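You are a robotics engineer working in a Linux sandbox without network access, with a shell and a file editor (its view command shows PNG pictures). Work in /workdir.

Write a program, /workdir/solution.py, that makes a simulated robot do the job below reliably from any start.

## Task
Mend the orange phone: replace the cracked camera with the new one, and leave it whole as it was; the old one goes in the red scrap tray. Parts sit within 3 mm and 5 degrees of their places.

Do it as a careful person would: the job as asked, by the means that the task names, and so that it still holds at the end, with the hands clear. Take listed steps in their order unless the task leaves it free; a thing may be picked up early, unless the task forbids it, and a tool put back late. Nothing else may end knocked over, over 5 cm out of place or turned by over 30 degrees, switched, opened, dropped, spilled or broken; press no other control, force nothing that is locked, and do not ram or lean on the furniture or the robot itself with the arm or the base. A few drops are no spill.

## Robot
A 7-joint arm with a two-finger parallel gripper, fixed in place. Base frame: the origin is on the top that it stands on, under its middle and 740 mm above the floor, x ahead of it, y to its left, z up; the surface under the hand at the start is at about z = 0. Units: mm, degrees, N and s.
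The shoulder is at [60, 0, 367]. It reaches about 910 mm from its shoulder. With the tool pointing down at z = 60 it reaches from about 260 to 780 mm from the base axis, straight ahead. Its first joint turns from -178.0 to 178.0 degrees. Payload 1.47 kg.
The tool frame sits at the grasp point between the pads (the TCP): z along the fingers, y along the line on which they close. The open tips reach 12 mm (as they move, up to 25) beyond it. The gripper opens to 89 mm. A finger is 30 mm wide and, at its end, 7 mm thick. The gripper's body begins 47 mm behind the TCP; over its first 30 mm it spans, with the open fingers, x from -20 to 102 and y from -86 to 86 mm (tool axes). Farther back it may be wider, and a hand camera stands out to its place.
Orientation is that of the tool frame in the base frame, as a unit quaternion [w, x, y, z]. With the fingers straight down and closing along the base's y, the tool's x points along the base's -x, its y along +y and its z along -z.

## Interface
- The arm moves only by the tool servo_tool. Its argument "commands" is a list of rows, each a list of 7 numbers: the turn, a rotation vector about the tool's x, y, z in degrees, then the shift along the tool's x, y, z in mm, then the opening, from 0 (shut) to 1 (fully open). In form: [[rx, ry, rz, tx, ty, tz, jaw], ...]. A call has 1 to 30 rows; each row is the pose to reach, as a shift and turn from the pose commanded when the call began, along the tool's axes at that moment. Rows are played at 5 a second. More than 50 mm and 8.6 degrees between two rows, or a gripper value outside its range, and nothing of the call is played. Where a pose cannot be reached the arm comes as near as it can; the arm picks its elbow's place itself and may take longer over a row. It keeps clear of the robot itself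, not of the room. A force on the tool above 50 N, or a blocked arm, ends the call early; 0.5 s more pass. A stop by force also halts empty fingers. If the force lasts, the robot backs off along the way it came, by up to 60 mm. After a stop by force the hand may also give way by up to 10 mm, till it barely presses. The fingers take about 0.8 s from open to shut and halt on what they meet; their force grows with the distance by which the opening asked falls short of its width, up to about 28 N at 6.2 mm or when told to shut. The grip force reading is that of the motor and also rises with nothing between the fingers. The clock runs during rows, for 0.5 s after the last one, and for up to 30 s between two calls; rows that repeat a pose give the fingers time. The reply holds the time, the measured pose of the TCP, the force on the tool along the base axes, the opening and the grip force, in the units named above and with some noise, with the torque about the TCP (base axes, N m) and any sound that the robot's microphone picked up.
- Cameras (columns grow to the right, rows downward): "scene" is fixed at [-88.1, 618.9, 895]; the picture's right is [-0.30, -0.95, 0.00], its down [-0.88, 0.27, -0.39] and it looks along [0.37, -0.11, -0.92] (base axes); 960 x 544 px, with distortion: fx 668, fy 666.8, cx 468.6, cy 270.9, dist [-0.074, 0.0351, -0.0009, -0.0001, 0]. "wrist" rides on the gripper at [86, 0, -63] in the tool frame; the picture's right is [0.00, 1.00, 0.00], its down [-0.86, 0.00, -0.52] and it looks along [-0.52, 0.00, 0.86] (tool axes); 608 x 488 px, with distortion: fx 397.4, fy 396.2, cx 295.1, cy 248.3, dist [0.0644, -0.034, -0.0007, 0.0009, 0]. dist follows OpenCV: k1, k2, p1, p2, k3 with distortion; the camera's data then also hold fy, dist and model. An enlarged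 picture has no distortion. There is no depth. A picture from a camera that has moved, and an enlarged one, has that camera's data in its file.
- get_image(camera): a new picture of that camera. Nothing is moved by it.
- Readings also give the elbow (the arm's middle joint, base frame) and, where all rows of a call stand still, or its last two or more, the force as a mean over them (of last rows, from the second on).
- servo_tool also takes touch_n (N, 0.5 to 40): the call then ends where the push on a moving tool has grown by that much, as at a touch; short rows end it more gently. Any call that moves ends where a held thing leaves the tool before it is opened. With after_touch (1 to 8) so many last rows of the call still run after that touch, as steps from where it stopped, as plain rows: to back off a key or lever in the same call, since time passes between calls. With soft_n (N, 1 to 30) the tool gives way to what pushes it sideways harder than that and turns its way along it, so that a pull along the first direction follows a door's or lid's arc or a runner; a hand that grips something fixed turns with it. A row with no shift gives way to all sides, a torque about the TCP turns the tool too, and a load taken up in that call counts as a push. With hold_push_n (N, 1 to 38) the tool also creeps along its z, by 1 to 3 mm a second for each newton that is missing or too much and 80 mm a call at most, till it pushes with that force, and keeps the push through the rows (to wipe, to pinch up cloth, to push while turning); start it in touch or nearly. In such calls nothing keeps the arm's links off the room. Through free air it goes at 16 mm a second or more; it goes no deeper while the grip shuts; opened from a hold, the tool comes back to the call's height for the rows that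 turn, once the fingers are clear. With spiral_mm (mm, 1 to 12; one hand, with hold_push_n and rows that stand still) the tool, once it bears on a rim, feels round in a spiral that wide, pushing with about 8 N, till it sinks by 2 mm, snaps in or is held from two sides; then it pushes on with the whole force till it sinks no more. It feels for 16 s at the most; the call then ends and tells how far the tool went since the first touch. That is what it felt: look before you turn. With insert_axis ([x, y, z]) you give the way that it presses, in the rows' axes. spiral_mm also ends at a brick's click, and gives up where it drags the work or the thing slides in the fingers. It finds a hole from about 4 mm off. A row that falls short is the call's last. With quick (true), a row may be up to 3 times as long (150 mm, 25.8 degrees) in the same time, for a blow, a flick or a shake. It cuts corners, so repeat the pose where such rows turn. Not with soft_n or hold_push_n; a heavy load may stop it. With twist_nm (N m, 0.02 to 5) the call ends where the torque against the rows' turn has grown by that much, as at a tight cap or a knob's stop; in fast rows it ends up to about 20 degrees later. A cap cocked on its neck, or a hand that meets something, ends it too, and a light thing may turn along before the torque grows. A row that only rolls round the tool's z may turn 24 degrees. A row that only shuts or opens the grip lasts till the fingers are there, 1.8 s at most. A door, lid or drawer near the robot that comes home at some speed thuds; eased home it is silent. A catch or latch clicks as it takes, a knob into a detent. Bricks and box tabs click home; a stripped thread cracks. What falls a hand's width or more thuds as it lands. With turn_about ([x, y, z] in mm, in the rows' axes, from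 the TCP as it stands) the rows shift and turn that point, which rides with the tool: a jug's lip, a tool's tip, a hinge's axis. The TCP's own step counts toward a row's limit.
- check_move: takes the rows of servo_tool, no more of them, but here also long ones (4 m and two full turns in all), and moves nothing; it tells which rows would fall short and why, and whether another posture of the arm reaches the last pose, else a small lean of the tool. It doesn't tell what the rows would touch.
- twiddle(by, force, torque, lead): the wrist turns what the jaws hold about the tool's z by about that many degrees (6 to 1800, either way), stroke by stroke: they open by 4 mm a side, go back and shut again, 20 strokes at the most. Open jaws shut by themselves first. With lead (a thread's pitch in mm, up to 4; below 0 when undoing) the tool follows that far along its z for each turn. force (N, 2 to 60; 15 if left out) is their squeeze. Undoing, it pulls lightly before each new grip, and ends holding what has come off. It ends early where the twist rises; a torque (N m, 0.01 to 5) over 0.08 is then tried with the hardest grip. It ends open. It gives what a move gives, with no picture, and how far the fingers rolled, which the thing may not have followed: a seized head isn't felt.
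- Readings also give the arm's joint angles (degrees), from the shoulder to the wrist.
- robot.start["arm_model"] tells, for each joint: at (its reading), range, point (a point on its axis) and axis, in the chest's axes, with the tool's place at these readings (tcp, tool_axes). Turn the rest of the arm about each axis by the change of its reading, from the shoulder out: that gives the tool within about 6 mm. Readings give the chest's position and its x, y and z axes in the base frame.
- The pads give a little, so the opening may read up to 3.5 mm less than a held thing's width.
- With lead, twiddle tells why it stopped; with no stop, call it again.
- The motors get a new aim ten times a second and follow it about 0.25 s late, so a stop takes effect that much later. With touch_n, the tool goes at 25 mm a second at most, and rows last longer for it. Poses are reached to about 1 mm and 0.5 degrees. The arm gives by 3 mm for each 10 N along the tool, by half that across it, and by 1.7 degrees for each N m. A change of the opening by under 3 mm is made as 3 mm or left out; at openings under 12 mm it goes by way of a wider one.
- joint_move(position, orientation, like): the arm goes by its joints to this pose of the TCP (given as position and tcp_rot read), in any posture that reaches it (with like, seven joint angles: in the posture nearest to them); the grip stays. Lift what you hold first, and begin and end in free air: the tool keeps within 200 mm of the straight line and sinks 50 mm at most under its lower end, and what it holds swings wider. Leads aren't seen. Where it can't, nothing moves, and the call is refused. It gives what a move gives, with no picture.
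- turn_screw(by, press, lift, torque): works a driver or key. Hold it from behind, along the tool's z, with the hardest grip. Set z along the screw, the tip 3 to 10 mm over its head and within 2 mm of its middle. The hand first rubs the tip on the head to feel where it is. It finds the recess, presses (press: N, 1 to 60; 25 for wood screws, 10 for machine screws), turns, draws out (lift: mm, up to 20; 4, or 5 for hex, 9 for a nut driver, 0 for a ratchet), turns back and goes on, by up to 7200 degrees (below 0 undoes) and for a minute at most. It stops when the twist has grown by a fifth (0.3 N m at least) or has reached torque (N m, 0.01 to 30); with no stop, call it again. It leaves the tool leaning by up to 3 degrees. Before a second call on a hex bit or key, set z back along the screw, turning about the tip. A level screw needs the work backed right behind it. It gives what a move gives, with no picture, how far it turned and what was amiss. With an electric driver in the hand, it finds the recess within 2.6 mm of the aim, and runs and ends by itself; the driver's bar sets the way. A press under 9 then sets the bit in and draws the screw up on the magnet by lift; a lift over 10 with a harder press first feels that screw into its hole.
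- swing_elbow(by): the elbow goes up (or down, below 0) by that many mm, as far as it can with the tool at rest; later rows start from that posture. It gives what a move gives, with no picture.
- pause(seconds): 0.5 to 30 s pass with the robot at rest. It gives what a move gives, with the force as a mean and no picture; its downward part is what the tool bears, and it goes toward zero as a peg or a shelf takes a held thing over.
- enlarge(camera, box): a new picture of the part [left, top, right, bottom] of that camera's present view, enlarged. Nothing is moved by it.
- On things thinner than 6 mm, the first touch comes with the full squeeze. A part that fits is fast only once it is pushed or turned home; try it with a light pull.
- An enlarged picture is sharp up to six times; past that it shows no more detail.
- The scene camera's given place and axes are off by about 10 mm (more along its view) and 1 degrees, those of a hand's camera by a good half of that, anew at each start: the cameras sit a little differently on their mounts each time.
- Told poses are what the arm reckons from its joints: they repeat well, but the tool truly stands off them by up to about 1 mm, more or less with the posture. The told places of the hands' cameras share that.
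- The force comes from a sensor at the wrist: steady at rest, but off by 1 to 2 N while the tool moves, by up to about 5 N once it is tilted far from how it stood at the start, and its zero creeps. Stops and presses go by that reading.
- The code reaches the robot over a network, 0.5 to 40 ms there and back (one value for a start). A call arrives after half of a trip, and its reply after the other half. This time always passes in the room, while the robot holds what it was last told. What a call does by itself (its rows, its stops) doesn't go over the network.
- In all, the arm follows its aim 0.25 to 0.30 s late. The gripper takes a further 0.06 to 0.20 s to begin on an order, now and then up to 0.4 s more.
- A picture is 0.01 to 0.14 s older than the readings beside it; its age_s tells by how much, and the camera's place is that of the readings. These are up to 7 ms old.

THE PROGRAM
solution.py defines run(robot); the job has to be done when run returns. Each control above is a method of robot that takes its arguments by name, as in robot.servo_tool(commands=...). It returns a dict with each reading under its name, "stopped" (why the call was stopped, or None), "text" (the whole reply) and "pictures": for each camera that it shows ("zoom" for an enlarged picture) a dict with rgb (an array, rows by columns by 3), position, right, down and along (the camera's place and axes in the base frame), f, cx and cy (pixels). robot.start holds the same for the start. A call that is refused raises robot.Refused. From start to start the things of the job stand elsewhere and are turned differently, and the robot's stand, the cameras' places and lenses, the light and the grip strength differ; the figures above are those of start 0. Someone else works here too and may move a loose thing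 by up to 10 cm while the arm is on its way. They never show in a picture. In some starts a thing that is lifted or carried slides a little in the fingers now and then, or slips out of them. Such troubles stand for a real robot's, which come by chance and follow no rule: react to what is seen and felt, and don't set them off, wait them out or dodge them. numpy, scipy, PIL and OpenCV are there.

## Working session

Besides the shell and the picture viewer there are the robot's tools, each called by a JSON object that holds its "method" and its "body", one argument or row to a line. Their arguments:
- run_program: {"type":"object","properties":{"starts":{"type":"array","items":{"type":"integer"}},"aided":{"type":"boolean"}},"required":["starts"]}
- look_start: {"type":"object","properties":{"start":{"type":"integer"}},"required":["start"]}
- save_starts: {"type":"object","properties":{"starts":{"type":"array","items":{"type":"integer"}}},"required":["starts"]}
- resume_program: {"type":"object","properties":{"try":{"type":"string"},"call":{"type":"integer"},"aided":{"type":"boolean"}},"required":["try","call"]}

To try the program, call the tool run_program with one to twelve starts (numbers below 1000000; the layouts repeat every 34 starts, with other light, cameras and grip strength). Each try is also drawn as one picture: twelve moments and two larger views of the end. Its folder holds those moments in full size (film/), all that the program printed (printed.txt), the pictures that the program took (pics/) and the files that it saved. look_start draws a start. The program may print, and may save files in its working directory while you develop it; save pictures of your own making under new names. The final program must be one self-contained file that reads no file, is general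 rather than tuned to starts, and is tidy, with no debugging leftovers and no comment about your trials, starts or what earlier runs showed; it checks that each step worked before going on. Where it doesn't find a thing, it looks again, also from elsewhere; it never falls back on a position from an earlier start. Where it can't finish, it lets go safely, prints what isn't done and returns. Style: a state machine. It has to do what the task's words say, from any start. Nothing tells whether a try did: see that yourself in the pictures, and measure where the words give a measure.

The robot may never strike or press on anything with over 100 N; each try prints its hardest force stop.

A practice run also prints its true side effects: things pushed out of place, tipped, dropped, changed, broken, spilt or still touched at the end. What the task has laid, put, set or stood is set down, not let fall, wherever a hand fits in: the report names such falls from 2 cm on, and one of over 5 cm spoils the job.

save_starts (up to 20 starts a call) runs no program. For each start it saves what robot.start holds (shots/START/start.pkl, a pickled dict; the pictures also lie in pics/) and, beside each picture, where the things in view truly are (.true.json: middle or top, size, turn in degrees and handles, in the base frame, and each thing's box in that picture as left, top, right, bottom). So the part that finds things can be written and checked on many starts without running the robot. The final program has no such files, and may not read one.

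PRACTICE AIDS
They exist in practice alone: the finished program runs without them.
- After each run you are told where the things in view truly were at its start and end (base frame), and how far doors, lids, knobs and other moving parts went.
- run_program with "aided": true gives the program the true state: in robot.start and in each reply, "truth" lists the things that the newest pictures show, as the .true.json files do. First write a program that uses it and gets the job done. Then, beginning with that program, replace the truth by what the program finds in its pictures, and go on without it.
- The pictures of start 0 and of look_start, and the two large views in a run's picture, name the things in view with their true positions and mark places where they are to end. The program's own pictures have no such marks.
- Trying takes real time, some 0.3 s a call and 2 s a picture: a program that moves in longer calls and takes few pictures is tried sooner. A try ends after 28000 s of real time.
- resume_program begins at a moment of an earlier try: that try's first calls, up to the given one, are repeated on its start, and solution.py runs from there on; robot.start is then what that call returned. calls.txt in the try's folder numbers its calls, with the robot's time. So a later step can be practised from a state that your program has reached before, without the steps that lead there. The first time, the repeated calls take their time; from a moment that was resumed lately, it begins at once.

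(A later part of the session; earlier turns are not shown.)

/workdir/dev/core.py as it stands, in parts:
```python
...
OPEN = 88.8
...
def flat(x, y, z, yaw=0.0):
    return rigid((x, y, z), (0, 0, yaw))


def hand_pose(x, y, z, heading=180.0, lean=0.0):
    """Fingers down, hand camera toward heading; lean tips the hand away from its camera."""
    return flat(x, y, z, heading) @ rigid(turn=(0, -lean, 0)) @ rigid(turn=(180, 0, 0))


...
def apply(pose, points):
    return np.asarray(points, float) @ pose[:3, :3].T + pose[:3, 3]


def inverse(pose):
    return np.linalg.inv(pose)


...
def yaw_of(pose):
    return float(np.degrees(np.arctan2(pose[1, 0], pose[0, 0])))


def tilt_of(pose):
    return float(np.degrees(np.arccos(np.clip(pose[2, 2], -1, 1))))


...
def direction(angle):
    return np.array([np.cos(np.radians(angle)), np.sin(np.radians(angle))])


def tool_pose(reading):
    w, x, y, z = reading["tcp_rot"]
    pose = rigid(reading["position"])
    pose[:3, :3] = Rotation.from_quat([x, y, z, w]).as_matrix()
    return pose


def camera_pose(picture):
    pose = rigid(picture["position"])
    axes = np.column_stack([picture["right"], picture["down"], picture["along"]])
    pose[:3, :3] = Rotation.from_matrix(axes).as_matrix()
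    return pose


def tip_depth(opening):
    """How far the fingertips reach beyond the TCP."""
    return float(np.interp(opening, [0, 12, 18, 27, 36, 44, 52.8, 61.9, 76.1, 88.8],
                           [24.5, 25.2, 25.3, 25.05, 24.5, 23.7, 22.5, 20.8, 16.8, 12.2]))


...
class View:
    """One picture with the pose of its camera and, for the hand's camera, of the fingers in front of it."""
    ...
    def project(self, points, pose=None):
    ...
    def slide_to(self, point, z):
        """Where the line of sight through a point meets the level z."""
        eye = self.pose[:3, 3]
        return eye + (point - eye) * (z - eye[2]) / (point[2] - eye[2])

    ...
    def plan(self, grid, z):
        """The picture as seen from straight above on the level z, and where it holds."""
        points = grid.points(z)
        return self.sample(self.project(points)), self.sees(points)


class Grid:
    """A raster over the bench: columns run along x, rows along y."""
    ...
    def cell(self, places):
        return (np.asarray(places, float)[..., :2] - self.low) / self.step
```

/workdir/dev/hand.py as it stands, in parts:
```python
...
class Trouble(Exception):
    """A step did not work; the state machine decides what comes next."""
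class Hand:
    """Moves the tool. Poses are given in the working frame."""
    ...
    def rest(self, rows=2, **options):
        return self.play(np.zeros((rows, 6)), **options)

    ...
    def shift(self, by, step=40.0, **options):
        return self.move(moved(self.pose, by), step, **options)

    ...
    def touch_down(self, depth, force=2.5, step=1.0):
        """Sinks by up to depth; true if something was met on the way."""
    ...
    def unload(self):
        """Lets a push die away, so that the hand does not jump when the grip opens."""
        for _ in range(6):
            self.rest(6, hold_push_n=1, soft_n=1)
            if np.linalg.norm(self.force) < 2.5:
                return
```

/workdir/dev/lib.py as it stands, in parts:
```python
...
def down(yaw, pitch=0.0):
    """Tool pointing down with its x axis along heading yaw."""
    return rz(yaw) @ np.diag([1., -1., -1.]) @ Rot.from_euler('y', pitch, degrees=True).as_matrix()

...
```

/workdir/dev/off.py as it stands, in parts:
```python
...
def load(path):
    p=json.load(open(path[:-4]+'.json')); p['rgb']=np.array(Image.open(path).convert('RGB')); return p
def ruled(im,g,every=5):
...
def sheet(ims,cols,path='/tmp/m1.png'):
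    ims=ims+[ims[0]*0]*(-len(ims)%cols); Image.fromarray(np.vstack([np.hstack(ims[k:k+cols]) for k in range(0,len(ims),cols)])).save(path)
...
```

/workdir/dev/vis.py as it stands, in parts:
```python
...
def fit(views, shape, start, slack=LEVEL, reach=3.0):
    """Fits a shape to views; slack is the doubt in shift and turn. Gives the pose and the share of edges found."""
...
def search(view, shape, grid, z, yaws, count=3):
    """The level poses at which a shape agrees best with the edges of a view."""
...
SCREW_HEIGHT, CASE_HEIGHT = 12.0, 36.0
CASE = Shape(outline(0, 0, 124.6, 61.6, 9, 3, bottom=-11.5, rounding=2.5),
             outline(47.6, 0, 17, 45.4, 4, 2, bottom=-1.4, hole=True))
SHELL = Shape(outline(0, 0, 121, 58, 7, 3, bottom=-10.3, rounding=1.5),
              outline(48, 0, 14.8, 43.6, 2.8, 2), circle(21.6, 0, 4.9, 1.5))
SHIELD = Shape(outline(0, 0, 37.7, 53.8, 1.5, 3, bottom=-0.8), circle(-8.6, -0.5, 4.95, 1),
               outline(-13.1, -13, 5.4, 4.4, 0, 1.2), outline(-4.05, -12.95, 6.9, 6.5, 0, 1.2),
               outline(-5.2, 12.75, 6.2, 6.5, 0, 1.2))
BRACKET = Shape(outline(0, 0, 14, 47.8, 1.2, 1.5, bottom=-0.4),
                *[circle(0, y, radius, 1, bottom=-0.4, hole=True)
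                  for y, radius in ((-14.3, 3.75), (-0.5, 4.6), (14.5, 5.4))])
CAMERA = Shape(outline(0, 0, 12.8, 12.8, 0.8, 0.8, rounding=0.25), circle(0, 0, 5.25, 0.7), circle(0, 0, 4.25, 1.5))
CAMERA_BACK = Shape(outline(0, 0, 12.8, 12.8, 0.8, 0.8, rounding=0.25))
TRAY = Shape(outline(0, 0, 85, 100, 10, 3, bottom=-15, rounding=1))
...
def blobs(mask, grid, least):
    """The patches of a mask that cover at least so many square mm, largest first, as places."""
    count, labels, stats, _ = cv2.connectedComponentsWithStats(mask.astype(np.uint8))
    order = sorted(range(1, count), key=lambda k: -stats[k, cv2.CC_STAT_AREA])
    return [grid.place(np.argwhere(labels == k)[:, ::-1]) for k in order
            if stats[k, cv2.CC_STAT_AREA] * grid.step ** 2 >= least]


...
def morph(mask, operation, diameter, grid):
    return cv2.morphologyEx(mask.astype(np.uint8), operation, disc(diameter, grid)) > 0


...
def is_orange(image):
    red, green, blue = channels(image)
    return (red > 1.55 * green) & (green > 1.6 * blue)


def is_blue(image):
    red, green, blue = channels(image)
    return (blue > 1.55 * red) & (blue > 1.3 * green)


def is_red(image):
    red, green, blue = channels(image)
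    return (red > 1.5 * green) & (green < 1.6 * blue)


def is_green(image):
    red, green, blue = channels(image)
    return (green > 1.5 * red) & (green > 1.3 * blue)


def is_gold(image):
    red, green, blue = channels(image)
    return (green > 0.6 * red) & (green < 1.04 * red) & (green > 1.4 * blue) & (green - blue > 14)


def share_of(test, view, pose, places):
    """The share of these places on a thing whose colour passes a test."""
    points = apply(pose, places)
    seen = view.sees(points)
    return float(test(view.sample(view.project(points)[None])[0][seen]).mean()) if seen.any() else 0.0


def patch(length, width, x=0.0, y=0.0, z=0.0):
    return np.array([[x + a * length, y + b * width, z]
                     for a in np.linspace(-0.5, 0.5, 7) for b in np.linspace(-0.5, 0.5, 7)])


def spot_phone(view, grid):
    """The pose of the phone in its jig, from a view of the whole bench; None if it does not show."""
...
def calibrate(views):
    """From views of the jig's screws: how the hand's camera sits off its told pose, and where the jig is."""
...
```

{"method": "run_program", "body": {
  "starts": [0,8,12,13,15,17],
  "aided": true
}}

```text
start 0: the program ran to its end; ended at 28 s after 28 calls; force stops 0; side effects: none; picture: runs/030_start0/film.png
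truly, at the start (base frame, mm): opened chassis middle [220.0, 520.0, 23.0], turned -90.0 degrees; rear shell middle [220.0, 520.0, 30.0], turned -90.0 degrees; new camera middle [312.0, 568.0, 2.0], turned 46.0 degrees; bumper case middle [220.0, 520.0, 31.0], turned -90.0 degrees; red scrap tray top [275.0, 665.0, 4.0], turned -90.0 degrees; round cell middle [185.0, 130.0, 35.0], turned -90.0 degrees; round cell middle [237.0, 130.0, 35.0], turned -40.0 degrees
truly, at the end (base frame, mm): rear shell middle [220.0, 520.0, 30.0], turned -90.0 degrees; new camera middle [312.0, 568.0, 2.0], turned 46.0 degrees; bumper case middle [220.0, 520.0, 31.0], turned -90.0 degrees; red scrap tray top [275.0, 665.0, 4.0], turned -90.0 degrees; scrap tray middle [275.0, 665.0, 8.0], turned -90.0 degrees; repair leaflet middle [481.0, 493.0, 133.0], turned -79.0 degrees
[-0.35 -3.07 10.71] [-0.19  0.46 -0.35] [219.26 519.84] 0.06 0.86

start 8: the program ran to its end; ended at 28 s after 28 calls; force stops 0; side effects: none; picture: runs/030_start8/film.png
truly, at the start (base frame, mm): opened chassis middle [559.0, 177.0, 23.0], turned -135.0 degrees; rear shell middle [559.0, 177.0, 30.0], turned -135.0 degrees; new camera middle [513.0, 311.0, 2.0], turned -56.0 degrees; bumper case middle [559.0, 177.0, 31.0], turned -135.0 degrees; red scrap tray top [465.0, 114.0, 6.0], turned 144.0 degrees; scrap tray middle [465.0, 114.0, 10.0], turned 144.0 degrees; round cell middle [258.0, -74.0, 35.0], turned -135.0 degrees
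truly, at the end (base frame, mm): rear shell middle [559.0, 177.0, 30.0], turned -135.0 degrees; new camera middle [513.0, 311.0, 2.0], turned -56.0 degrees; bumper case middle [559.0, 177.0, 31.0], turned -135.0 degrees; red scrap tray top [465.0, 114.0, 6.0], turned 144.0 degrees; scrap tray middle [465.0, 114.0, 10.0], turned 144.0 degrees; repair leaflet middle [687.0, -36.0, 133.0], turned -129.0 degrees
[0.06 5.31 5.95] [-0.04  0.17  0.3 ] [559.13 176.03] -45.08 0.86

start 12: the program ran to its end; ended at 31 s after 28 calls; force stops 0; side effects: none; picture: runs/030_start12/film.png
truly, at the start (base frame, mm): opened chassis middle [594.0, 212.0, 23.0], turned -135.0 degrees; rear shell middle [594.0, 212.0, 30.0], turned -135.0 degrees; new camera middle [659.0, 271.0, 2.0], turned -11.0 degrees; bumper case middle [594.0, 212.0, 31.0], turned -135.0 degrees; red scrap tray top [702.0, 405.0, 4.0], turned -104.0 degrees; contact plate middle [380.0, -139.0, 19.0], turned -133.0 degrees; round cell middle [330.0, -76.0, 35.0], turned -85.0 degrees; round cell middle [300.0, -105.0, 35.0], turned 15.0 degrees; repair leaflet middle [731.0, -38.0, 133.0], turned -140.0 degrees; round cell middle [293.0, -39.0, 35.0], turned -135.0 degrees; round cell middle [271.0, -135.0, 35.0], turned 115.0 degrees; round cell middle [264.0, -69.0, 35.0], turned -35.0 degrees; charger board middle [298.0, -221.0, 19.0], turned -137.0 degrees; round cell middle [241.0, -165.0, 35.0], turned -145.0 degrees; round cell middle [234.0, -98.0, 35.0], turned 65.0 degrees; round cell middle [204.0, -128.0, 35.0], turned 165.0 degrees
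truly, at the end (base frame, mm): rear shell middle [594.0, 212.0, 30.0], turned -135.0 degrees; new camera middle [659.0, 271.0, 2.0], turned -11.0 degrees; bumper case middle [594.0, 212.0, 31.0], turned -135.0 degrees; red scrap tray top [702.0, 405.0, 4.0], turned -104.0 degrees; repair leaflet middle [731.0, -38.0, 133.0], turned -140.0 degrees; scrap tray middle [702.0, 405.0, 8.0], turned -104.0 degrees
[ 1.67  0.25 -6.98] [-0.3  -0.21  0.08] [594.44 212.11] -45.04 0.9

start 13: the program ran to its end; ended at 30 s after 28 calls; force stops 0; side effects: none; picture: runs/030_start13/film.png
truly, at the start (base frame, mm): opened chassis middle [354.0, -594.0, 23.0], turned 135.0 degrees; rear shell middle [354.0, -594.0, 30.0], turned 135.0 degrees; new camera middle [283.0, -583.0, 7.0], turned 157.0 degrees; bumper case middle [354.0, -594.0, 31.0], turned 135.0 degrees; red scrap tray top [450.0, -500.0, 4.0], turned 123.0 degrees; scrap tray middle [450.0, -500.0, 8.0], turned 123.0 degrees; round cell middle [103.0, -293.0, 35.0], turned 135.0 degrees; round cell middle [73.0, -264.0, 35.0], turned -125.0 degrees; round cell middle [43.0, -234.0, 35.0], turned -25.0 degrees; repair leaflet middle [159.0, -733.0, 133.0], turned 142.0 degrees
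truly, at the end (base frame, mm): rear shell middle [354.0, -594.0, 30.0], turned 135.0 degrees; new camera middle [283.0, -583.0, 7.0], turned 157.0 degrees; bumper case middle [354.0, -594.0, 31.0], turned 135.0 degrees; red scrap tray top [450.0, -500.0, 4.0], turned 123.0 degrees; scrap tray middle [450.0, -500.0, 8.0], turned 123.0 degrees; repair leaflet middle [159.0, -733.0, 133.0], turned 142.0 degrees
[1.19 0.11 2.74] [-0.16 -0.37  0.11] [ 354.64 -593.25] -135.17 0.89

start 15: the program ran to its end; ended at 27 s after 28 calls; force stops 0; side effects: none; picture: runs/030_start15/film.png
truly, at the start (base frame, mm): opened chassis middle [594.0, 212.0, 23.0], turned -135.0 degrees; rear shell middle [594.0, 212.0, 30.0], turned -135.0 degrees; new camera middle [556.0, 119.0, 4.0], turned -111.0 degrees; bumper case middle [594.0, 212.0, 31.0], turned -135.0 degrees; red scrap tray top [699.0, 278.0, 4.0], turned -106.0 degrees; scrap tray middle [699.0, 278.0, 8.0], turned -106.0 degrees; repair leaflet middle [723.0, -24.0, 133.0], turned -123.0 degrees
truly, at the end (base frame, mm): opened chassis middle [594.0, 212.0, 23.0], turned -135.0 degrees; rear shell middle [594.0, 212.0, 30.0], turned -135.0 degrees; new camera middle [556.0, 119.0, 4.0], turned -111.0 degrees; bumper case middle [594.0, 212.0, 31.0], turned -135.0 degrees; red scrap tray top [699.0, 278.0, 4.0], turned -106.0 degrees; scrap tray middle [699.0, 278.0, 8.0], turned -106.0 degrees; repair leaflet middle [723.0, -24.0, 133.0], turned -123.0 degrees
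[ 3.43  2.85 -1.3 ] [-0.05  0.44  1.01] [594.14 211.28] -44.99 0.87

start 17: the program ran to its end; ended at 30 s after 28 calls; force stops 0; side effects: none; picture: runs/030_start17/film.png
truly, at the start (base frame, mm): opened chassis middle [523.0, 141.0, 23.0], turned -135.0 degrees; rear shell middle [523.0, 141.0, 30.0], turned -135.0 degrees; new camera middle [533.0, 38.0, 2.0], turned 152.0 degrees; bumper case middle [523.0, 141.0, 31.0], turned -135.0 degrees; red scrap tray top [637.0, 200.0, 4.0], turned 179.0 degrees; repair leaflet middle [676.0, -52.0, 133.0], turned -132.0 degrees; scrap tray middle [637.0, 200.0, 8.0], turned 179.0 degrees
truly, at the end (base frame, mm): rear shell middle [523.0, 141.0, 30.0], turned -135.0 degrees; new camera middle [533.0, 38.0, 2.0], turned 152.0 degrees; bumper case middle [523.0, 141.0, 31.0], turned -135.0 degrees; red scrap tray top [637.0, 200.0, 4.0], turned 179.0 degrees; scrap tray middle [637.0, 200.0, 8.0], turned 179.0 degrees; repair leaflet middle [676.0, -52.0, 133.0], turned -132.0 degrees
[-0.45 -0.46  3.38] [-0.25 -0.61 -0.67] [521.86 140.31] -45.13 0.89
```

```bash
cd /workdir && cat > dev/t3.py <<'E'
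from off import *
ims=[]
for s in (0,8,12,13,15,17):
    F,D,tool,p,zs,tr=pickle.load(open(f'runs/030_start{s}/sv.pkl','rb'))
    v=View(p,inverse(F)@camera_pose(p)@D,tool); g=Grid((-300,-345),(300,345),1.5); im,ok=v.plan(g,0); im[~ok]*=0.5
    ims.append(np.clip(im,0,255).astype(np.uint8))
    if s==13:
        v=View(zs[2],inverse(F)@camera_pose(zs[2])@D,tool); g=Grid((-100,100),(-30,165),0.15); a=ruled(v.plan(g,2)[0],g)
        F2,out=pickle.load(open(f'runs/026_start13/cal.pkl','rb')); p=out[-1][1]['pictures']['wrist']; v=View(p,inverse(F)@camera_pose(p)@D); b=ruled(v.plan(g,2)[0],g)
    if s==0:
        v=View(zs[3],inverse(F)@camera_pose(zs[3])@D,tool); g=Grid((5,88),(105,202),0.2); c=ruled(v.plan(g,16)[0],g)
m=np.zeros((1500,1240,3),np.uint8)
sheet(ims,3); t=np.array(Image.open('/tmp/m1.png')); m[:t.shape[0],:t.shape[1]]=t
for k,i in enumerate((c,a)): m[925:925+i.shape[0],k*520:k*520+i.shape[1]]=i
Image.fromarray(m).save('/tmp/m1.png')
E
python3 dev/t3.py
```

```text
(no output)
```

View /tmp/m1.png

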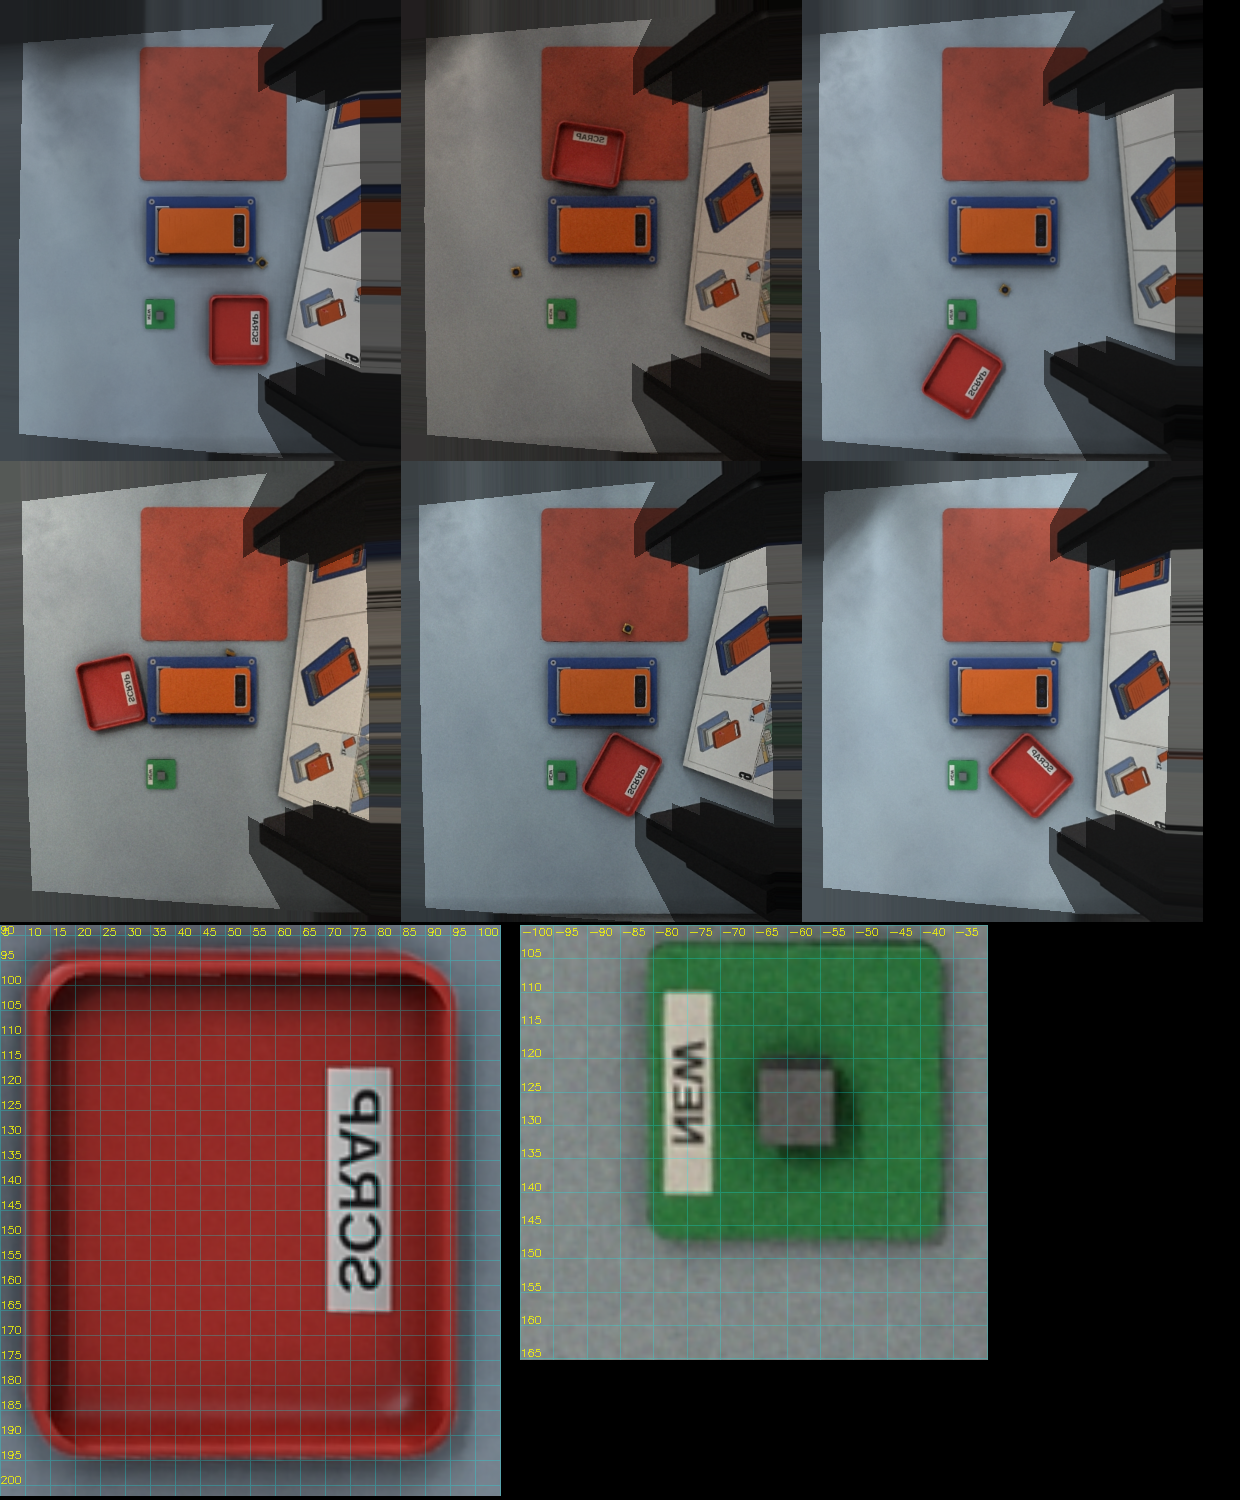

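```bash
cd /workdir && sed -i 's/^TRAY = Shape.*/TRAY = Shape(outline(0, 0, 84.5, 100.5, 12, 3, bottom=-14, rounding=1),\n             outline(0, 0, 77, 93, 9, 5, bottom=-10, hole=True))/' dev/vis.py && cat > dev/bench.py <<'E'


# ---------------------------------------------------------------- the bench

BENCH_COLOUR = np.array([120.0, 140.0, 155.0])
MAT_HEIGHT, TRAY_HEIGHT, TRAY_DEPTH, POST_HEIGHT = 2.0, 16.0, 12.0, 11.0


class Eyes:
    """The hand's camera, corrected for how it sits on its mount and for the colour of the light."""

    def __init__(self, hand):
        self.hand, self.robot = hand, hand.robot
        self.lens = self.robot.start["pictures"]["wrist"]
        self.mount = inverse(tool_pose(self.robot.start)) @ camera_pose(self.lens)
        self.error = np.eye(4)
        self.gains = np.ones(3)

    def view(self, picture):
        told = inverse(self.hand.frame) @ camera_pose(picture)
        return View(picture, told @ self.error, told @ inverse(self.mount), self.hand.width, self.gains)

    def look(self):
        return self.view(self.robot.get_image(camera="wrist")["pictures"]["wrist"])

    def enlarge(self, box):
        return self.view(self.robot.enlarge(camera="wrist", box=[int(edge) for edge in box])["pictures"]["zoom"])

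    def look_at(self, pose, length, width):
        """An enlarged view of a rectangle."""
        view = View(self.lens, self.hand.pose @ self.mount @ self.error)
        pixels = view.project(apply(pose, patch(length, width)))
        scale = np.clip(np.max(np.ptp(pixels, axis=0) / view.size), 1 / 6, 0.99)
        size = view.size * scale
        corner = np.clip((pixels.min(0) + pixels.max(0) - size) / 2, 0, view.size - 1 - size)
        return self.enlarge(np.r_[corner, corner + size])

    def quarters(self):
        size = np.array(self.lens["rgb"].shape[1::-1]) - 1
        return [self.enlarge(np.r_[size * corner, size * np.add(corner, 0.57)])
                for corner in ((0, 0), (0.43, 0), (0, 0.43), (0.43, 0.43))]


class Block:
    """A box that the hand has to keep off; its pose is that of its top face."""

    def __init__(self, pose, length, width):
        self.pose, self.half = pose, np.array([length, width]) / 2

    def beside(self, points):
        beyond = np.abs(apply(inverse(self.pose), points)[..., :2]) - self.half
        return np.linalg.norm(np.maximum(beyond, 0), axis=-1) + np.minimum(beyond.max(axis=-1), 0)

    def gap(self, points):
        above = points[..., 2] - self.pose[2, 3]
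        return np.where(above > 0.3, np.maximum(self.beside(points), 2 + above), self.beside(points))


JIG = [Block(flat(0, 0, SCREW_HEIGHT), 158, 98), Block(flat(0, 0, CASE_HEIGHT), 128, 66)]


def hand_outline(opening):
    """Points on the outside of the fingers and of the hand's body, in the tool frame."""
    tip = tip_depth(opening)
    fingers = [(x, side * (opening / 2 + share * (7 + 0.45 * rise)), tip - rise)
               for x in np.linspace(-15, 15, 7) for side in (-1, 1) for share in (0, 1) for rise in (0, 7, 15, 30)]
    body = [(x, y, -47) for x in (-20, 40, 102) for y in (-86, 0, 86)]
    body += [(x, y, z) for x in (-55, 105) for y in (-55, 0, 55) for z in (-77, -130, -200)]
    return np.array(fingers), np.array(body, float)


def bench_colour(image, valid):
    plain = valid & ~(is_red(image) | is_orange(image) | is_blue(image) | is_green(image))
    return np.median(image[plain], axis=0)


def find_tray(view, grid):
    """The pose of the tray's rim, or None."""
    image, valid = view.plan(grid, TRAY_HEIGHT)
    if not blobs(is_red(image) & valid, grid, 1500):
        return None
    best, best_share = None, 0.55
    for guess in search(view, TRAY, grid, TRAY_HEIGHT, range(0, 180, 4), 5):
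        pose, share = fit([view], TRAY, guess, (9, 9, 1.5, 0.01, 0.01, 9), 4)
        if share > best_share and share_of(is_red, view, pose, patch(55, 70, z=-TRAY_DEPTH)) > 0.6:
            best, best_share = pose, share
    return best


class Bench:
    """A map of what stands round the jig, made from views from above."""

    grid = Grid((-290, -400), (290, 400), 2.0)

    def __init__(self, views, loose):
        cells = self.grid.points(0)
        image, nearest = np.zeros(cells.shape, np.float32), np.full(self.grid.shape, np.inf)
        for view in views:
            plan, valid = view.plan(self.grid, 0)
            distance = np.where(valid, np.linalg.norm(cells - view.pose[:3, 3], axis=-1), np.inf)
            plan *= BENCH_COLOUR / bench_colour(plan, valid & (cells[..., 0] < 100))
            image[distance < nearest] = plan[distance < nearest]
            nearest = np.minimum(nearest, distance)
        seen = np.isfinite(nearest)
        image = cv2.GaussianBlur(image, (0, 0), 0.8)
        trays = (find_tray(view, self.grid) for view in views)
        self.tray = next((tray for tray in trays if tray is not None), None)
        self.fixed = list(JIG)
        for places in blobs(is_green(image) & (cells[..., 1] > -250), self.grid, 900)[:1]:
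            self.fixed.append(Block(flat(*cv2.minAreaRect(places.astype(np.float32))[0], POST_HEIGHT), 13, 13))

        tone = np.log((image + 4) / BENCH_COLOUR)
        self.table = seen & (np.ptp(tone, axis=-1) < 0.14) & (np.abs(tone.mean(axis=-1)) < 0.8)
        self.table = morph(self.table, cv2.MORPH_CLOSE, 5, self.grid)
        self.mat = morph(is_red(image), cv2.MORPH_CLOSE, 5, self.grid)
        known = np.zeros(self.grid.shape, bool)
        for block in self.blocks(loose):
            known |= block.beside(cells) < 22
        if self.tray is not None:
            in_tray = Block(self.tray, 90, 106).beside(cells) < 4
            self.mat &= ~in_tray
            known |= in_tray
        self.mat = morph(self.mat, cv2.MORPH_OPEN, 16, self.grid)
        tall = morph(seen & ~(self.table | self.mat | known), cv2.MORPH_OPEN, 14, self.grid)
        self.tall = np.zeros(self.grid.shape, bool)
        for places in blobs(tall, self.grid, 9000):
            cv2.fillConvexPoly(self.tall.view(np.uint8), cv2.convexHull(np.int32(self.grid.cell(places))), 1)
        self.tall_gap = self.distances(~self.tall)
        self.table_room, self.mat_room = self.distances(self.table & ~self.tall), self.distances(self.mat & ~self.tall)

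    def distances(self, mask):
        return cv2.distanceTransform(mask.astype(np.uint8), cv2.DIST_L2, 5) * self.grid.step

    def read(self, layer, places):
        cells = np.clip(np.round(self.grid.cell(places)).astype(int), 0, np.array(self.grid.shape[::-1]) - 1)
        return layer[cells[..., 1], cells[..., 0]]

    def level(self, place):
        """The height of what a thing at this place would lie on."""
        if self.in_tray(place):
            return self.tray[2, 3] - TRAY_DEPTH
        around = np.asarray(place[:2]) + 16 * direction(np.arange(0, 360, 30)).T
        return MAT_HEIGHT if self.read(self.mat, around).mean() > 0.5 else 0.0

    def in_tray(self, place):
        return self.tray is not None and Block(self.tray, 77, 93).beside(np.r_[place[:2], 0]) < 0

    def blocks(self, loose):
        walls = []
        if self.tray is not None:
            walls = [Block(self.tray @ flat(x, y, 0), length, width) for x, y, length, width in
                     ((40, 0, 6, 101), (-40, 0, 6, 101), (0, 48, 85, 6), (0, -48, 85, 6))]
        return self.fixed + walls + loose

    def clearance(self, poses, opening, loose):
        """For each pose of the tool, the room that its fingers have; the body counts for less, as it needs more."""
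        fingers, body = hand_outline(opening)
        poses = np.asarray(poses)
        points = np.einsum("nij,pj->npi", poses[:, :3, :3], np.vstack([fingers, body])) + poses[:, None, :3, 3]
        behind_leaflet = points - np.maximum(points[..., 2:], 0) * [0.3, 0, 0]
        gaps = np.min([self.read(self.tall_gap, behind_leaflet)] + [block.gap(points) for block in self.blocks(loose)], 0)
        gaps[:, len(fingers):] -= 5
        return gaps.min(axis=1)
E
cat > dev/job.py <<'E'


# ---------------------------------------------------------------- the parts

def is_white(image):
    return (image.min(axis=-1) > 90) & (np.ptp(image, axis=-1) < 0.3 * image.max(axis=-1))


def is_grey(image):
    return np.ptp(image, axis=-1) < 0.4 * image.max(axis=-1) + 12


@dataclass(eq=False)
class Part:
    """A part of the phone. Its frame is that of its shape: x toward the phone's camera end."""

    name: str
    shape: Shape
    colour: Callable
    length: float
    width: float
    thickness: float
    seat: np.ndarray
    tool_height: float
    entry: float
    heading: float = 180.0
    pad_offset: float = 0.0
    loose_tool_height: float = None
    seated: bool = True
    place: np.ndarray = None
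    troubles: int = 0

    @property
    def is_camera(self):
        return self.shape is CAMERA

    def grasp(self, height=None):
        """The tool's pose on the part; pad_offset is where the part lies along the tool's x."""
        x, y = -self.pad_offset * direction(self.heading)
        return hand_pose(x, y, height or self.tool_height, self.heading)

    def block(self):
        return Block(flat(*self.place[:3, 3], yaw_of(self.place)), self.length, self.width)


def camera_part(name, seated):
    return Part(name, CAMERA, is_gold, 12.8, 12.8, 4.3, flat(48, 15, 30.8), 22.6, 6,
                heading=90, pad_offset=-6, seated=seated)


def phone_layers():
    """What covers the camera, from the outside in. entry is how far above its seat a part is still free."""
    return [
        Part("bumper case", CASE, is_orange, 124.6, 61.6, 11.0, flat(0, 0, CASE_HEIGHT), 11.7, 13,
             loose_tool_height=15.5),
        Part("rear shell", SHELL, is_white, 121, 58, 9.9, flat(0, 0, 34.1), 14.3, 13),
        Part("top shield", SHIELD, is_grey, 37.7, 54, 8.6, flat(36.7, 0, 33.0), 17.5, 11),
        Part("lens bracket", BRACKET, is_grey, 14, 48, 5.6, flat(48, 0, 32.2), 19.3, 8),
    ]


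# ---------------------------------------------------------------- the job

CARRY_HEIGHT, TRAVEL_HEIGHT, SAFE_HEIGHT = 41.0, 100.0, 370.0
NEAREST_REACH, FARTHEST_REACH = 300.0, 760.0
FLIP_OFFSET = -11.0
MOST_TROUBLES = 12


class Repair:
    """The state machine. Each state is a method that returns the next one, or None at the end."""

    def __init__(self, robot):
        self.robot = robot
        self.hand = Hand(robot)
        self.eyes = Eyes(self.hand)
        self.bench = None
        self.layers = phone_layers()
        self.old, self.new = camera_part("cracked camera", True), camera_part("new camera", False)
        self.part = None
        self.hold = None
        self.new_ready = self.scrapped = False
        self.lens = None
        self.setup_troubles = 0

    def run(self):
        state = self.find_phone
        while state is not None:
            try:
                state = state()
            except (Trouble, self.robot.Refused) as trouble:
                state = self.recover(trouble)

    # ------------------------------------------------------------ getting one's bearings

    def find_phone(self):
        self.hand.frame = np.eye(4)
        self.hand.shift((0, 0, SAFE_HEIGHT - self.hand.height))
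        room = Grid((-900, -900), (900, 900), 3.0)
        for swing in (0, 35, -70, -35, 140):
            if swing:
                self.hand.travel(flat(0, 0, 0, swing) @ self.hand.pose, SAFE_HEIGHT)
            picture = self.robot.get_image(camera="scene")["pictures"]["scene"]
            phone = spot_phone(View(picture, camera_pose(picture)), room)
            if phone is None:
                phone = spot_phone(self.eyes.look(), room)
            if phone is not None:
                self.hand.frame = flat(*phone[:2, 3], 0, yaw_of(phone))
                return self.measure_jig
        raise Trouble("the phone does not show")

    def measure_jig(self):
        hand, eyes = self.hand, self.eyes
        hand.unwind(hand_pose(-60, -20, SAFE_HEIGHT))
        view = eyes.look()
        grid = Grid.around((-40, 0), 170, 2.0)
        eyes.gains = eyes.gains * BENCH_COLOUR / bench_colour(*view.plan(grid, 0))
        phone = spot_phone(eyes.look(), grid)
        if phone is None:
            raise Trouble("the phone is not where it seemed to be")
        hand.frame = hand.frame @ flat(*phone[:2, 3], 0, yaw_of(phone))
        views = []
        for stop in ((0, 60, 160), (0, -60, 160), (5, 0, 125), (0, 0, 130, 135), (0, 0, 130, 90), (0, 0, 140, 50)):
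            hand.travel(hand_pose(*stop), 0)
            hand.rest(1)
            views.append(eyes.look())
        error, jig, share = calibrate(views)
        if share < 0.5:
            raise Trouble("the jig's screws could not be measured")
        eyes.error, hand.frame = eyes.error @ error, hand.frame @ jig
        self.survey()
        return self.choose_step

    def overview(self, side):
        self.hand.opening = OPEN
        self.hand.travel(hand_pose(-20, 0, 250), TRAVEL_HEIGHT)
        self.hand.travel(hand_pose(-20, 85 * side, 340, lean=25), 0)

    def survey(self):
        views = []
        self.overview(-1)
        for side in (-1, 1):
            self.hand.travel(hand_pose(-20, 85 * side, 340, lean=25), 0)
            views.append(self.eyes.look())
        self.bench = Bench(views, self.loose_blocks())

    def loose_blocks(self, but=None):
        return [part.block() for part in self.layers + [self.old, self.new]
                if part is not but and not part.seated and part.place is not None]

    # ------------------------------------------------------------ what comes next

    def choose_step(self):
        if not self.new_ready:
            self.part = self.new
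            return self.check_new_camera
        if not self.scrapped:
            for self.part in self.layers + [self.old]:
                if self.part.seated:
                    return self.pull_off
                if self.part.place is None or self.part is self.old or self.on_jig(self.part):
                    return self.fetch
        for self.part in [self.new] + self.layers[::-1]:
            if not self.part.seated:
                return self.fetch
        return self.final_check

    def deliver(self):
        """Where the part in the hand goes."""
        if self.part is self.old:
            return self.scrap if self.bench.tray is not None else self.lay_aside
        if self.part is self.new and self.lens != "up":
            return self.turn_over if self.lens == "down" else self.lay_aside
        return self.seat if self.scrapped and self.fit_to_seat() else self.lay_aside

    def on_jig(self, part):
        return JIG[0].beside(apply(part.place, patch(part.length, part.width))).min() < 0

    def recover(self, trouble):
        self.let_go()
        if self.bench is None:
            self.setup_troubles += 1
            if self.setup_troubles < 3:
                return self.find_phone
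        else:
            self.part.troubles += 1
            if self.part.troubles < MOST_TROUBLES:
                return self.choose_step
        self.give_up(trouble)
        return None

    def let_go(self):
        """Sets down what the hand still holds and takes the hand up."""
        hand = self.hand
        hand.unload()
        if self.hold is not None and self.holding():
            try:
                self.lay_aside()
            except (Trouble, self.robot.Refused):
                hand.touch_down(hand.height)
                self.release()
        self.hold = None
        hand.shift((0, 0, max(TRAVEL_HEIGHT - hand.height, 10)), 15)

    def give_up(self, trouble):
        missing = [] if self.scrapped else ["the cracked camera is not in the scrap tray"]
        missing += [f"the {part.name} is not fitted" for part in [self.new] + self.layers[::-1] if not part.seated]
        print(f"Stopped, because {trouble}. Not done: {'; '.join(missing) or 'the last check'}.")
        self.hand.shift((0, 0, max(200 - self.hand.height, 0)))

    # ------------------------------------------------------------ finding a loose part

    def reachable(self, poses):
        places = np.array([apply(self.hand.frame, pose[:3, 3]) for pose in poses])
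        reach = np.hypot(places[:, 0], places[:, 1])
        wrist = np.array([self.hand.wrist_angle(pose) for pose in poses])
        return (reach > NEAREST_REACH) & (reach < FARTHEST_REACH) & (np.abs(wrist) < 166)

    def look_from(self, x, y, z):
        """Takes the open hand to a place near this one from which it can look down."""
        offsets = sorted(((dx, dy) for dx in range(-120, 121, 20) for dy in range(-120, 121, 20)),
                         key=lambda offset: np.hypot(*offset))
        poses = [hand_pose(x + dx, y + dy, z) for dx, dy in offsets]
        usable = self.reachable(poses) & (self.bench.clearance(poses, OPEN, []) > 8)
        if not usable.any():
            raise Trouble(f"the {self.part.name} lies out of sight")
        self.hand.opening = OPEN
        self.hand.travel(poses[usable.argmax()], TRAVEL_HEIGHT)
        self.hand.rest(1)

    def locate(self, part):
        """Finds a loose part: where it was last seen, else all over the bench."""
        inspect = self.inspect_camera if part.is_camera else self.inspect_layer
        guess, part.place = part.place, None
        if guess is not None:
            part.place = inspect(part, guess)
        for side in (1, -1):
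            if part.place is not None:
                return
            if side == 1:
                self.survey()
            else:
                self.overview(side)
            guesses = self.camera_guesses(part) if part.is_camera else self.layer_guesses(part)
            part.place = next((pose for pose in (inspect(part, guess) for guess in guesses) if pose is not None), None)
        if part.place is None:
            raise Trouble(f"the {part.name} does not show")

    def layer_guesses(self, part):
        view = self.eyes.look()
        step = 1.5 if part.length > 100 else 0.9
        yaws = range(0, 360, 4 if part.length > 100 else 6)
        found = []
        for grid, z in ((Grid((-270, -330), (250, 330), step), part.thickness + 1),
                        (Grid((-100, -70), (100, 70), step), part.seat[2, 3] + 4)):
            for guess in search(view, part.shape, grid, z, yaws, 4):
                pose, share = fit([view], part.shape, guess, (9, 9, 9, 6, 6, 9))
                found.append((share * (0.3 + self.colour_share(part, view, pose)), pose))
        return [pose for _, pose in sorted(found, key=lambda entry: -entry[0])[:4]]

    def colour_share(self, part, view, pose):
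        strip = patch(2, 0.7 * part.width, x=-0.44 * part.length + 0.02 * part.length * (part.length > 30))
        return share_of(part.colour, view, pose, strip)

    def inspect_layer(self, part, guess):
        x, y, z = guess[:3, 3]
        self.look_from(x, y, z + 60 + 0.55 * part.length)
        view = self.eyes.look_at(guess, part.length + 50, part.width + 50)
        yaws = yaw_of(guess) + np.add.outer((0, 180), np.arange(-24, 25, 3)).ravel()
        grid = Grid.around((x, y), part.shape.radius + 30, 0.5 + part.length / 250)
        best, best_share = None, 0.62
        for pose in search(view, part.shape, grid, z, yaws) + [guess]:
            for reach in (5, 2):
                pose, share = fit([view], part.shape, pose, (5, 5, 3, 2, 2, 5), reach)
            if share > best_share and self.colour_share(part, view, pose) > 0.5:
                best, best_share = pose, share
        return best

    def camera_guesses(self, part):
        other = self.old if part is self.new else self.new
        phone_open = not self.layers[0].seated
        grid = Grid((-280, -300), (260, 320), 0.7)
        found = []
        for view in self.eyes.quarters():
            image, valid = view.plan(grid, 4)
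            gold = morph(is_gold(cv2.GaussianBlur(image, (0, 0), 0.8)) & valid, cv2.MORPH_CLOSE, 8, grid)
            for places in blobs(gold, grid, 15):
                place = np.r_[places.mean(axis=0), 4]
                blocks = self.loose_blocks(part) if other.place is not None else []
                if (np.ptp(places, axis=0).max() > 26 or self.bench.read(self.bench.tall_gap, place) < 4
                        or any(block.beside(place) < 3 for block in blocks)):
                    continue
                in_phone = JIG[1].beside(view.slide_to(place, 33)) < 0
                if in_phone:
                    place = view.slide_to(place, 33 if phone_open else 40)
                found.append((min(len(places) * grid.step ** 2, 120) - 100 * in_phone, place))
        guesses = []
        for _, place in sorted(found, key=lambda entry: -entry[0]):
            if all(np.linalg.norm(place - guess[:3, 3]) > 12 for guess in guesses):
                guesses.append(flat(*place))
        return guesses[:5]

    def inspect_camera(self, part, guess):
        """The pose of a camera module near the guess; sets lens to up, down or aslant."""
        x, y, z = guess[:3, 3]
        views, sights = [], []
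        for side in (-1, 1):
            self.look_from(x + 20, y + 45 * side, z + 150)
            view = self.eyes.look_at(guess, 56, 56)
            grid = Grid.around((x, y), 28, 0.25)
            image, valid = view.plan(grid, z)
            gold = morph(is_gold(cv2.GaussianBlur(image, (0, 0), 1)) & valid, cv2.MORPH_CLOSE, 4, grid)
            patches = [places for places in blobs(gold, grid, 12) if np.ptp(places, axis=0).max() < 24]
            if not patches:
                return None
            centre, sides, angle = cv2.minAreaRect(patches[0].astype(np.float32))
            views.append(view)
            sights.append((np.r_[centre, z], angle + 90 * (sides[0] < sides[1])))
        levels = np.arange(2.0, 46.0, 0.5)
        misses = [np.linalg.norm(views[0].slide_to(sights[0][0], level) - views[1].slide_to(sights[1][0], level))
                  for level in levels]
        z = levels[np.argmin(misses)]
        middle = np.mean([view.slide_to(sight[0], z) for view, sight in zip(views, sights)], axis=0)
        if self.old.seated and np.linalg.norm(middle - self.old.seat[:3, 3]) < 8:
            return None
        rim = [(a, b, 0) for a in (-5.4, 5.4) for b in (-5.4, 5.4)]
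        for self.lens, shape in (("up", CAMERA), ("down", CAMERA_BACK)):
            for level in sorted({z, self.bench.level(middle) + part.thickness}):
                grid = Grid.around(middle, 15, 0.25)
                pose = search(views[0], shape, grid, level, range(0, 90, 5), 1)[0]
                pose, share = fit(views, shape, pose, (3, 3, 3, 1.5, 1.5, 9), 2)
                blank = np.mean([share_of(is_gold, view, pose, patch(6, 6)) for view in views])
                framed = np.mean([share_of(is_gold, view, pose, rim) for view in views])
                if share > 0.7 and framed > 0.7 and tilt_of(pose) < 4 and (blank > 0.8 if shape is CAMERA_BACK else blank < 0.3):
                    return flat(*pose[:3, 3], yaw_of(pose))
        self.lens = "aslant"
        along = np.degrees(np.angle(sum(np.exp(2j * np.radians(sight[1])) for sight in sights))) / 2
        return flat(*middle[:2], z + 3, along)
E
```

```text
(no output)
```

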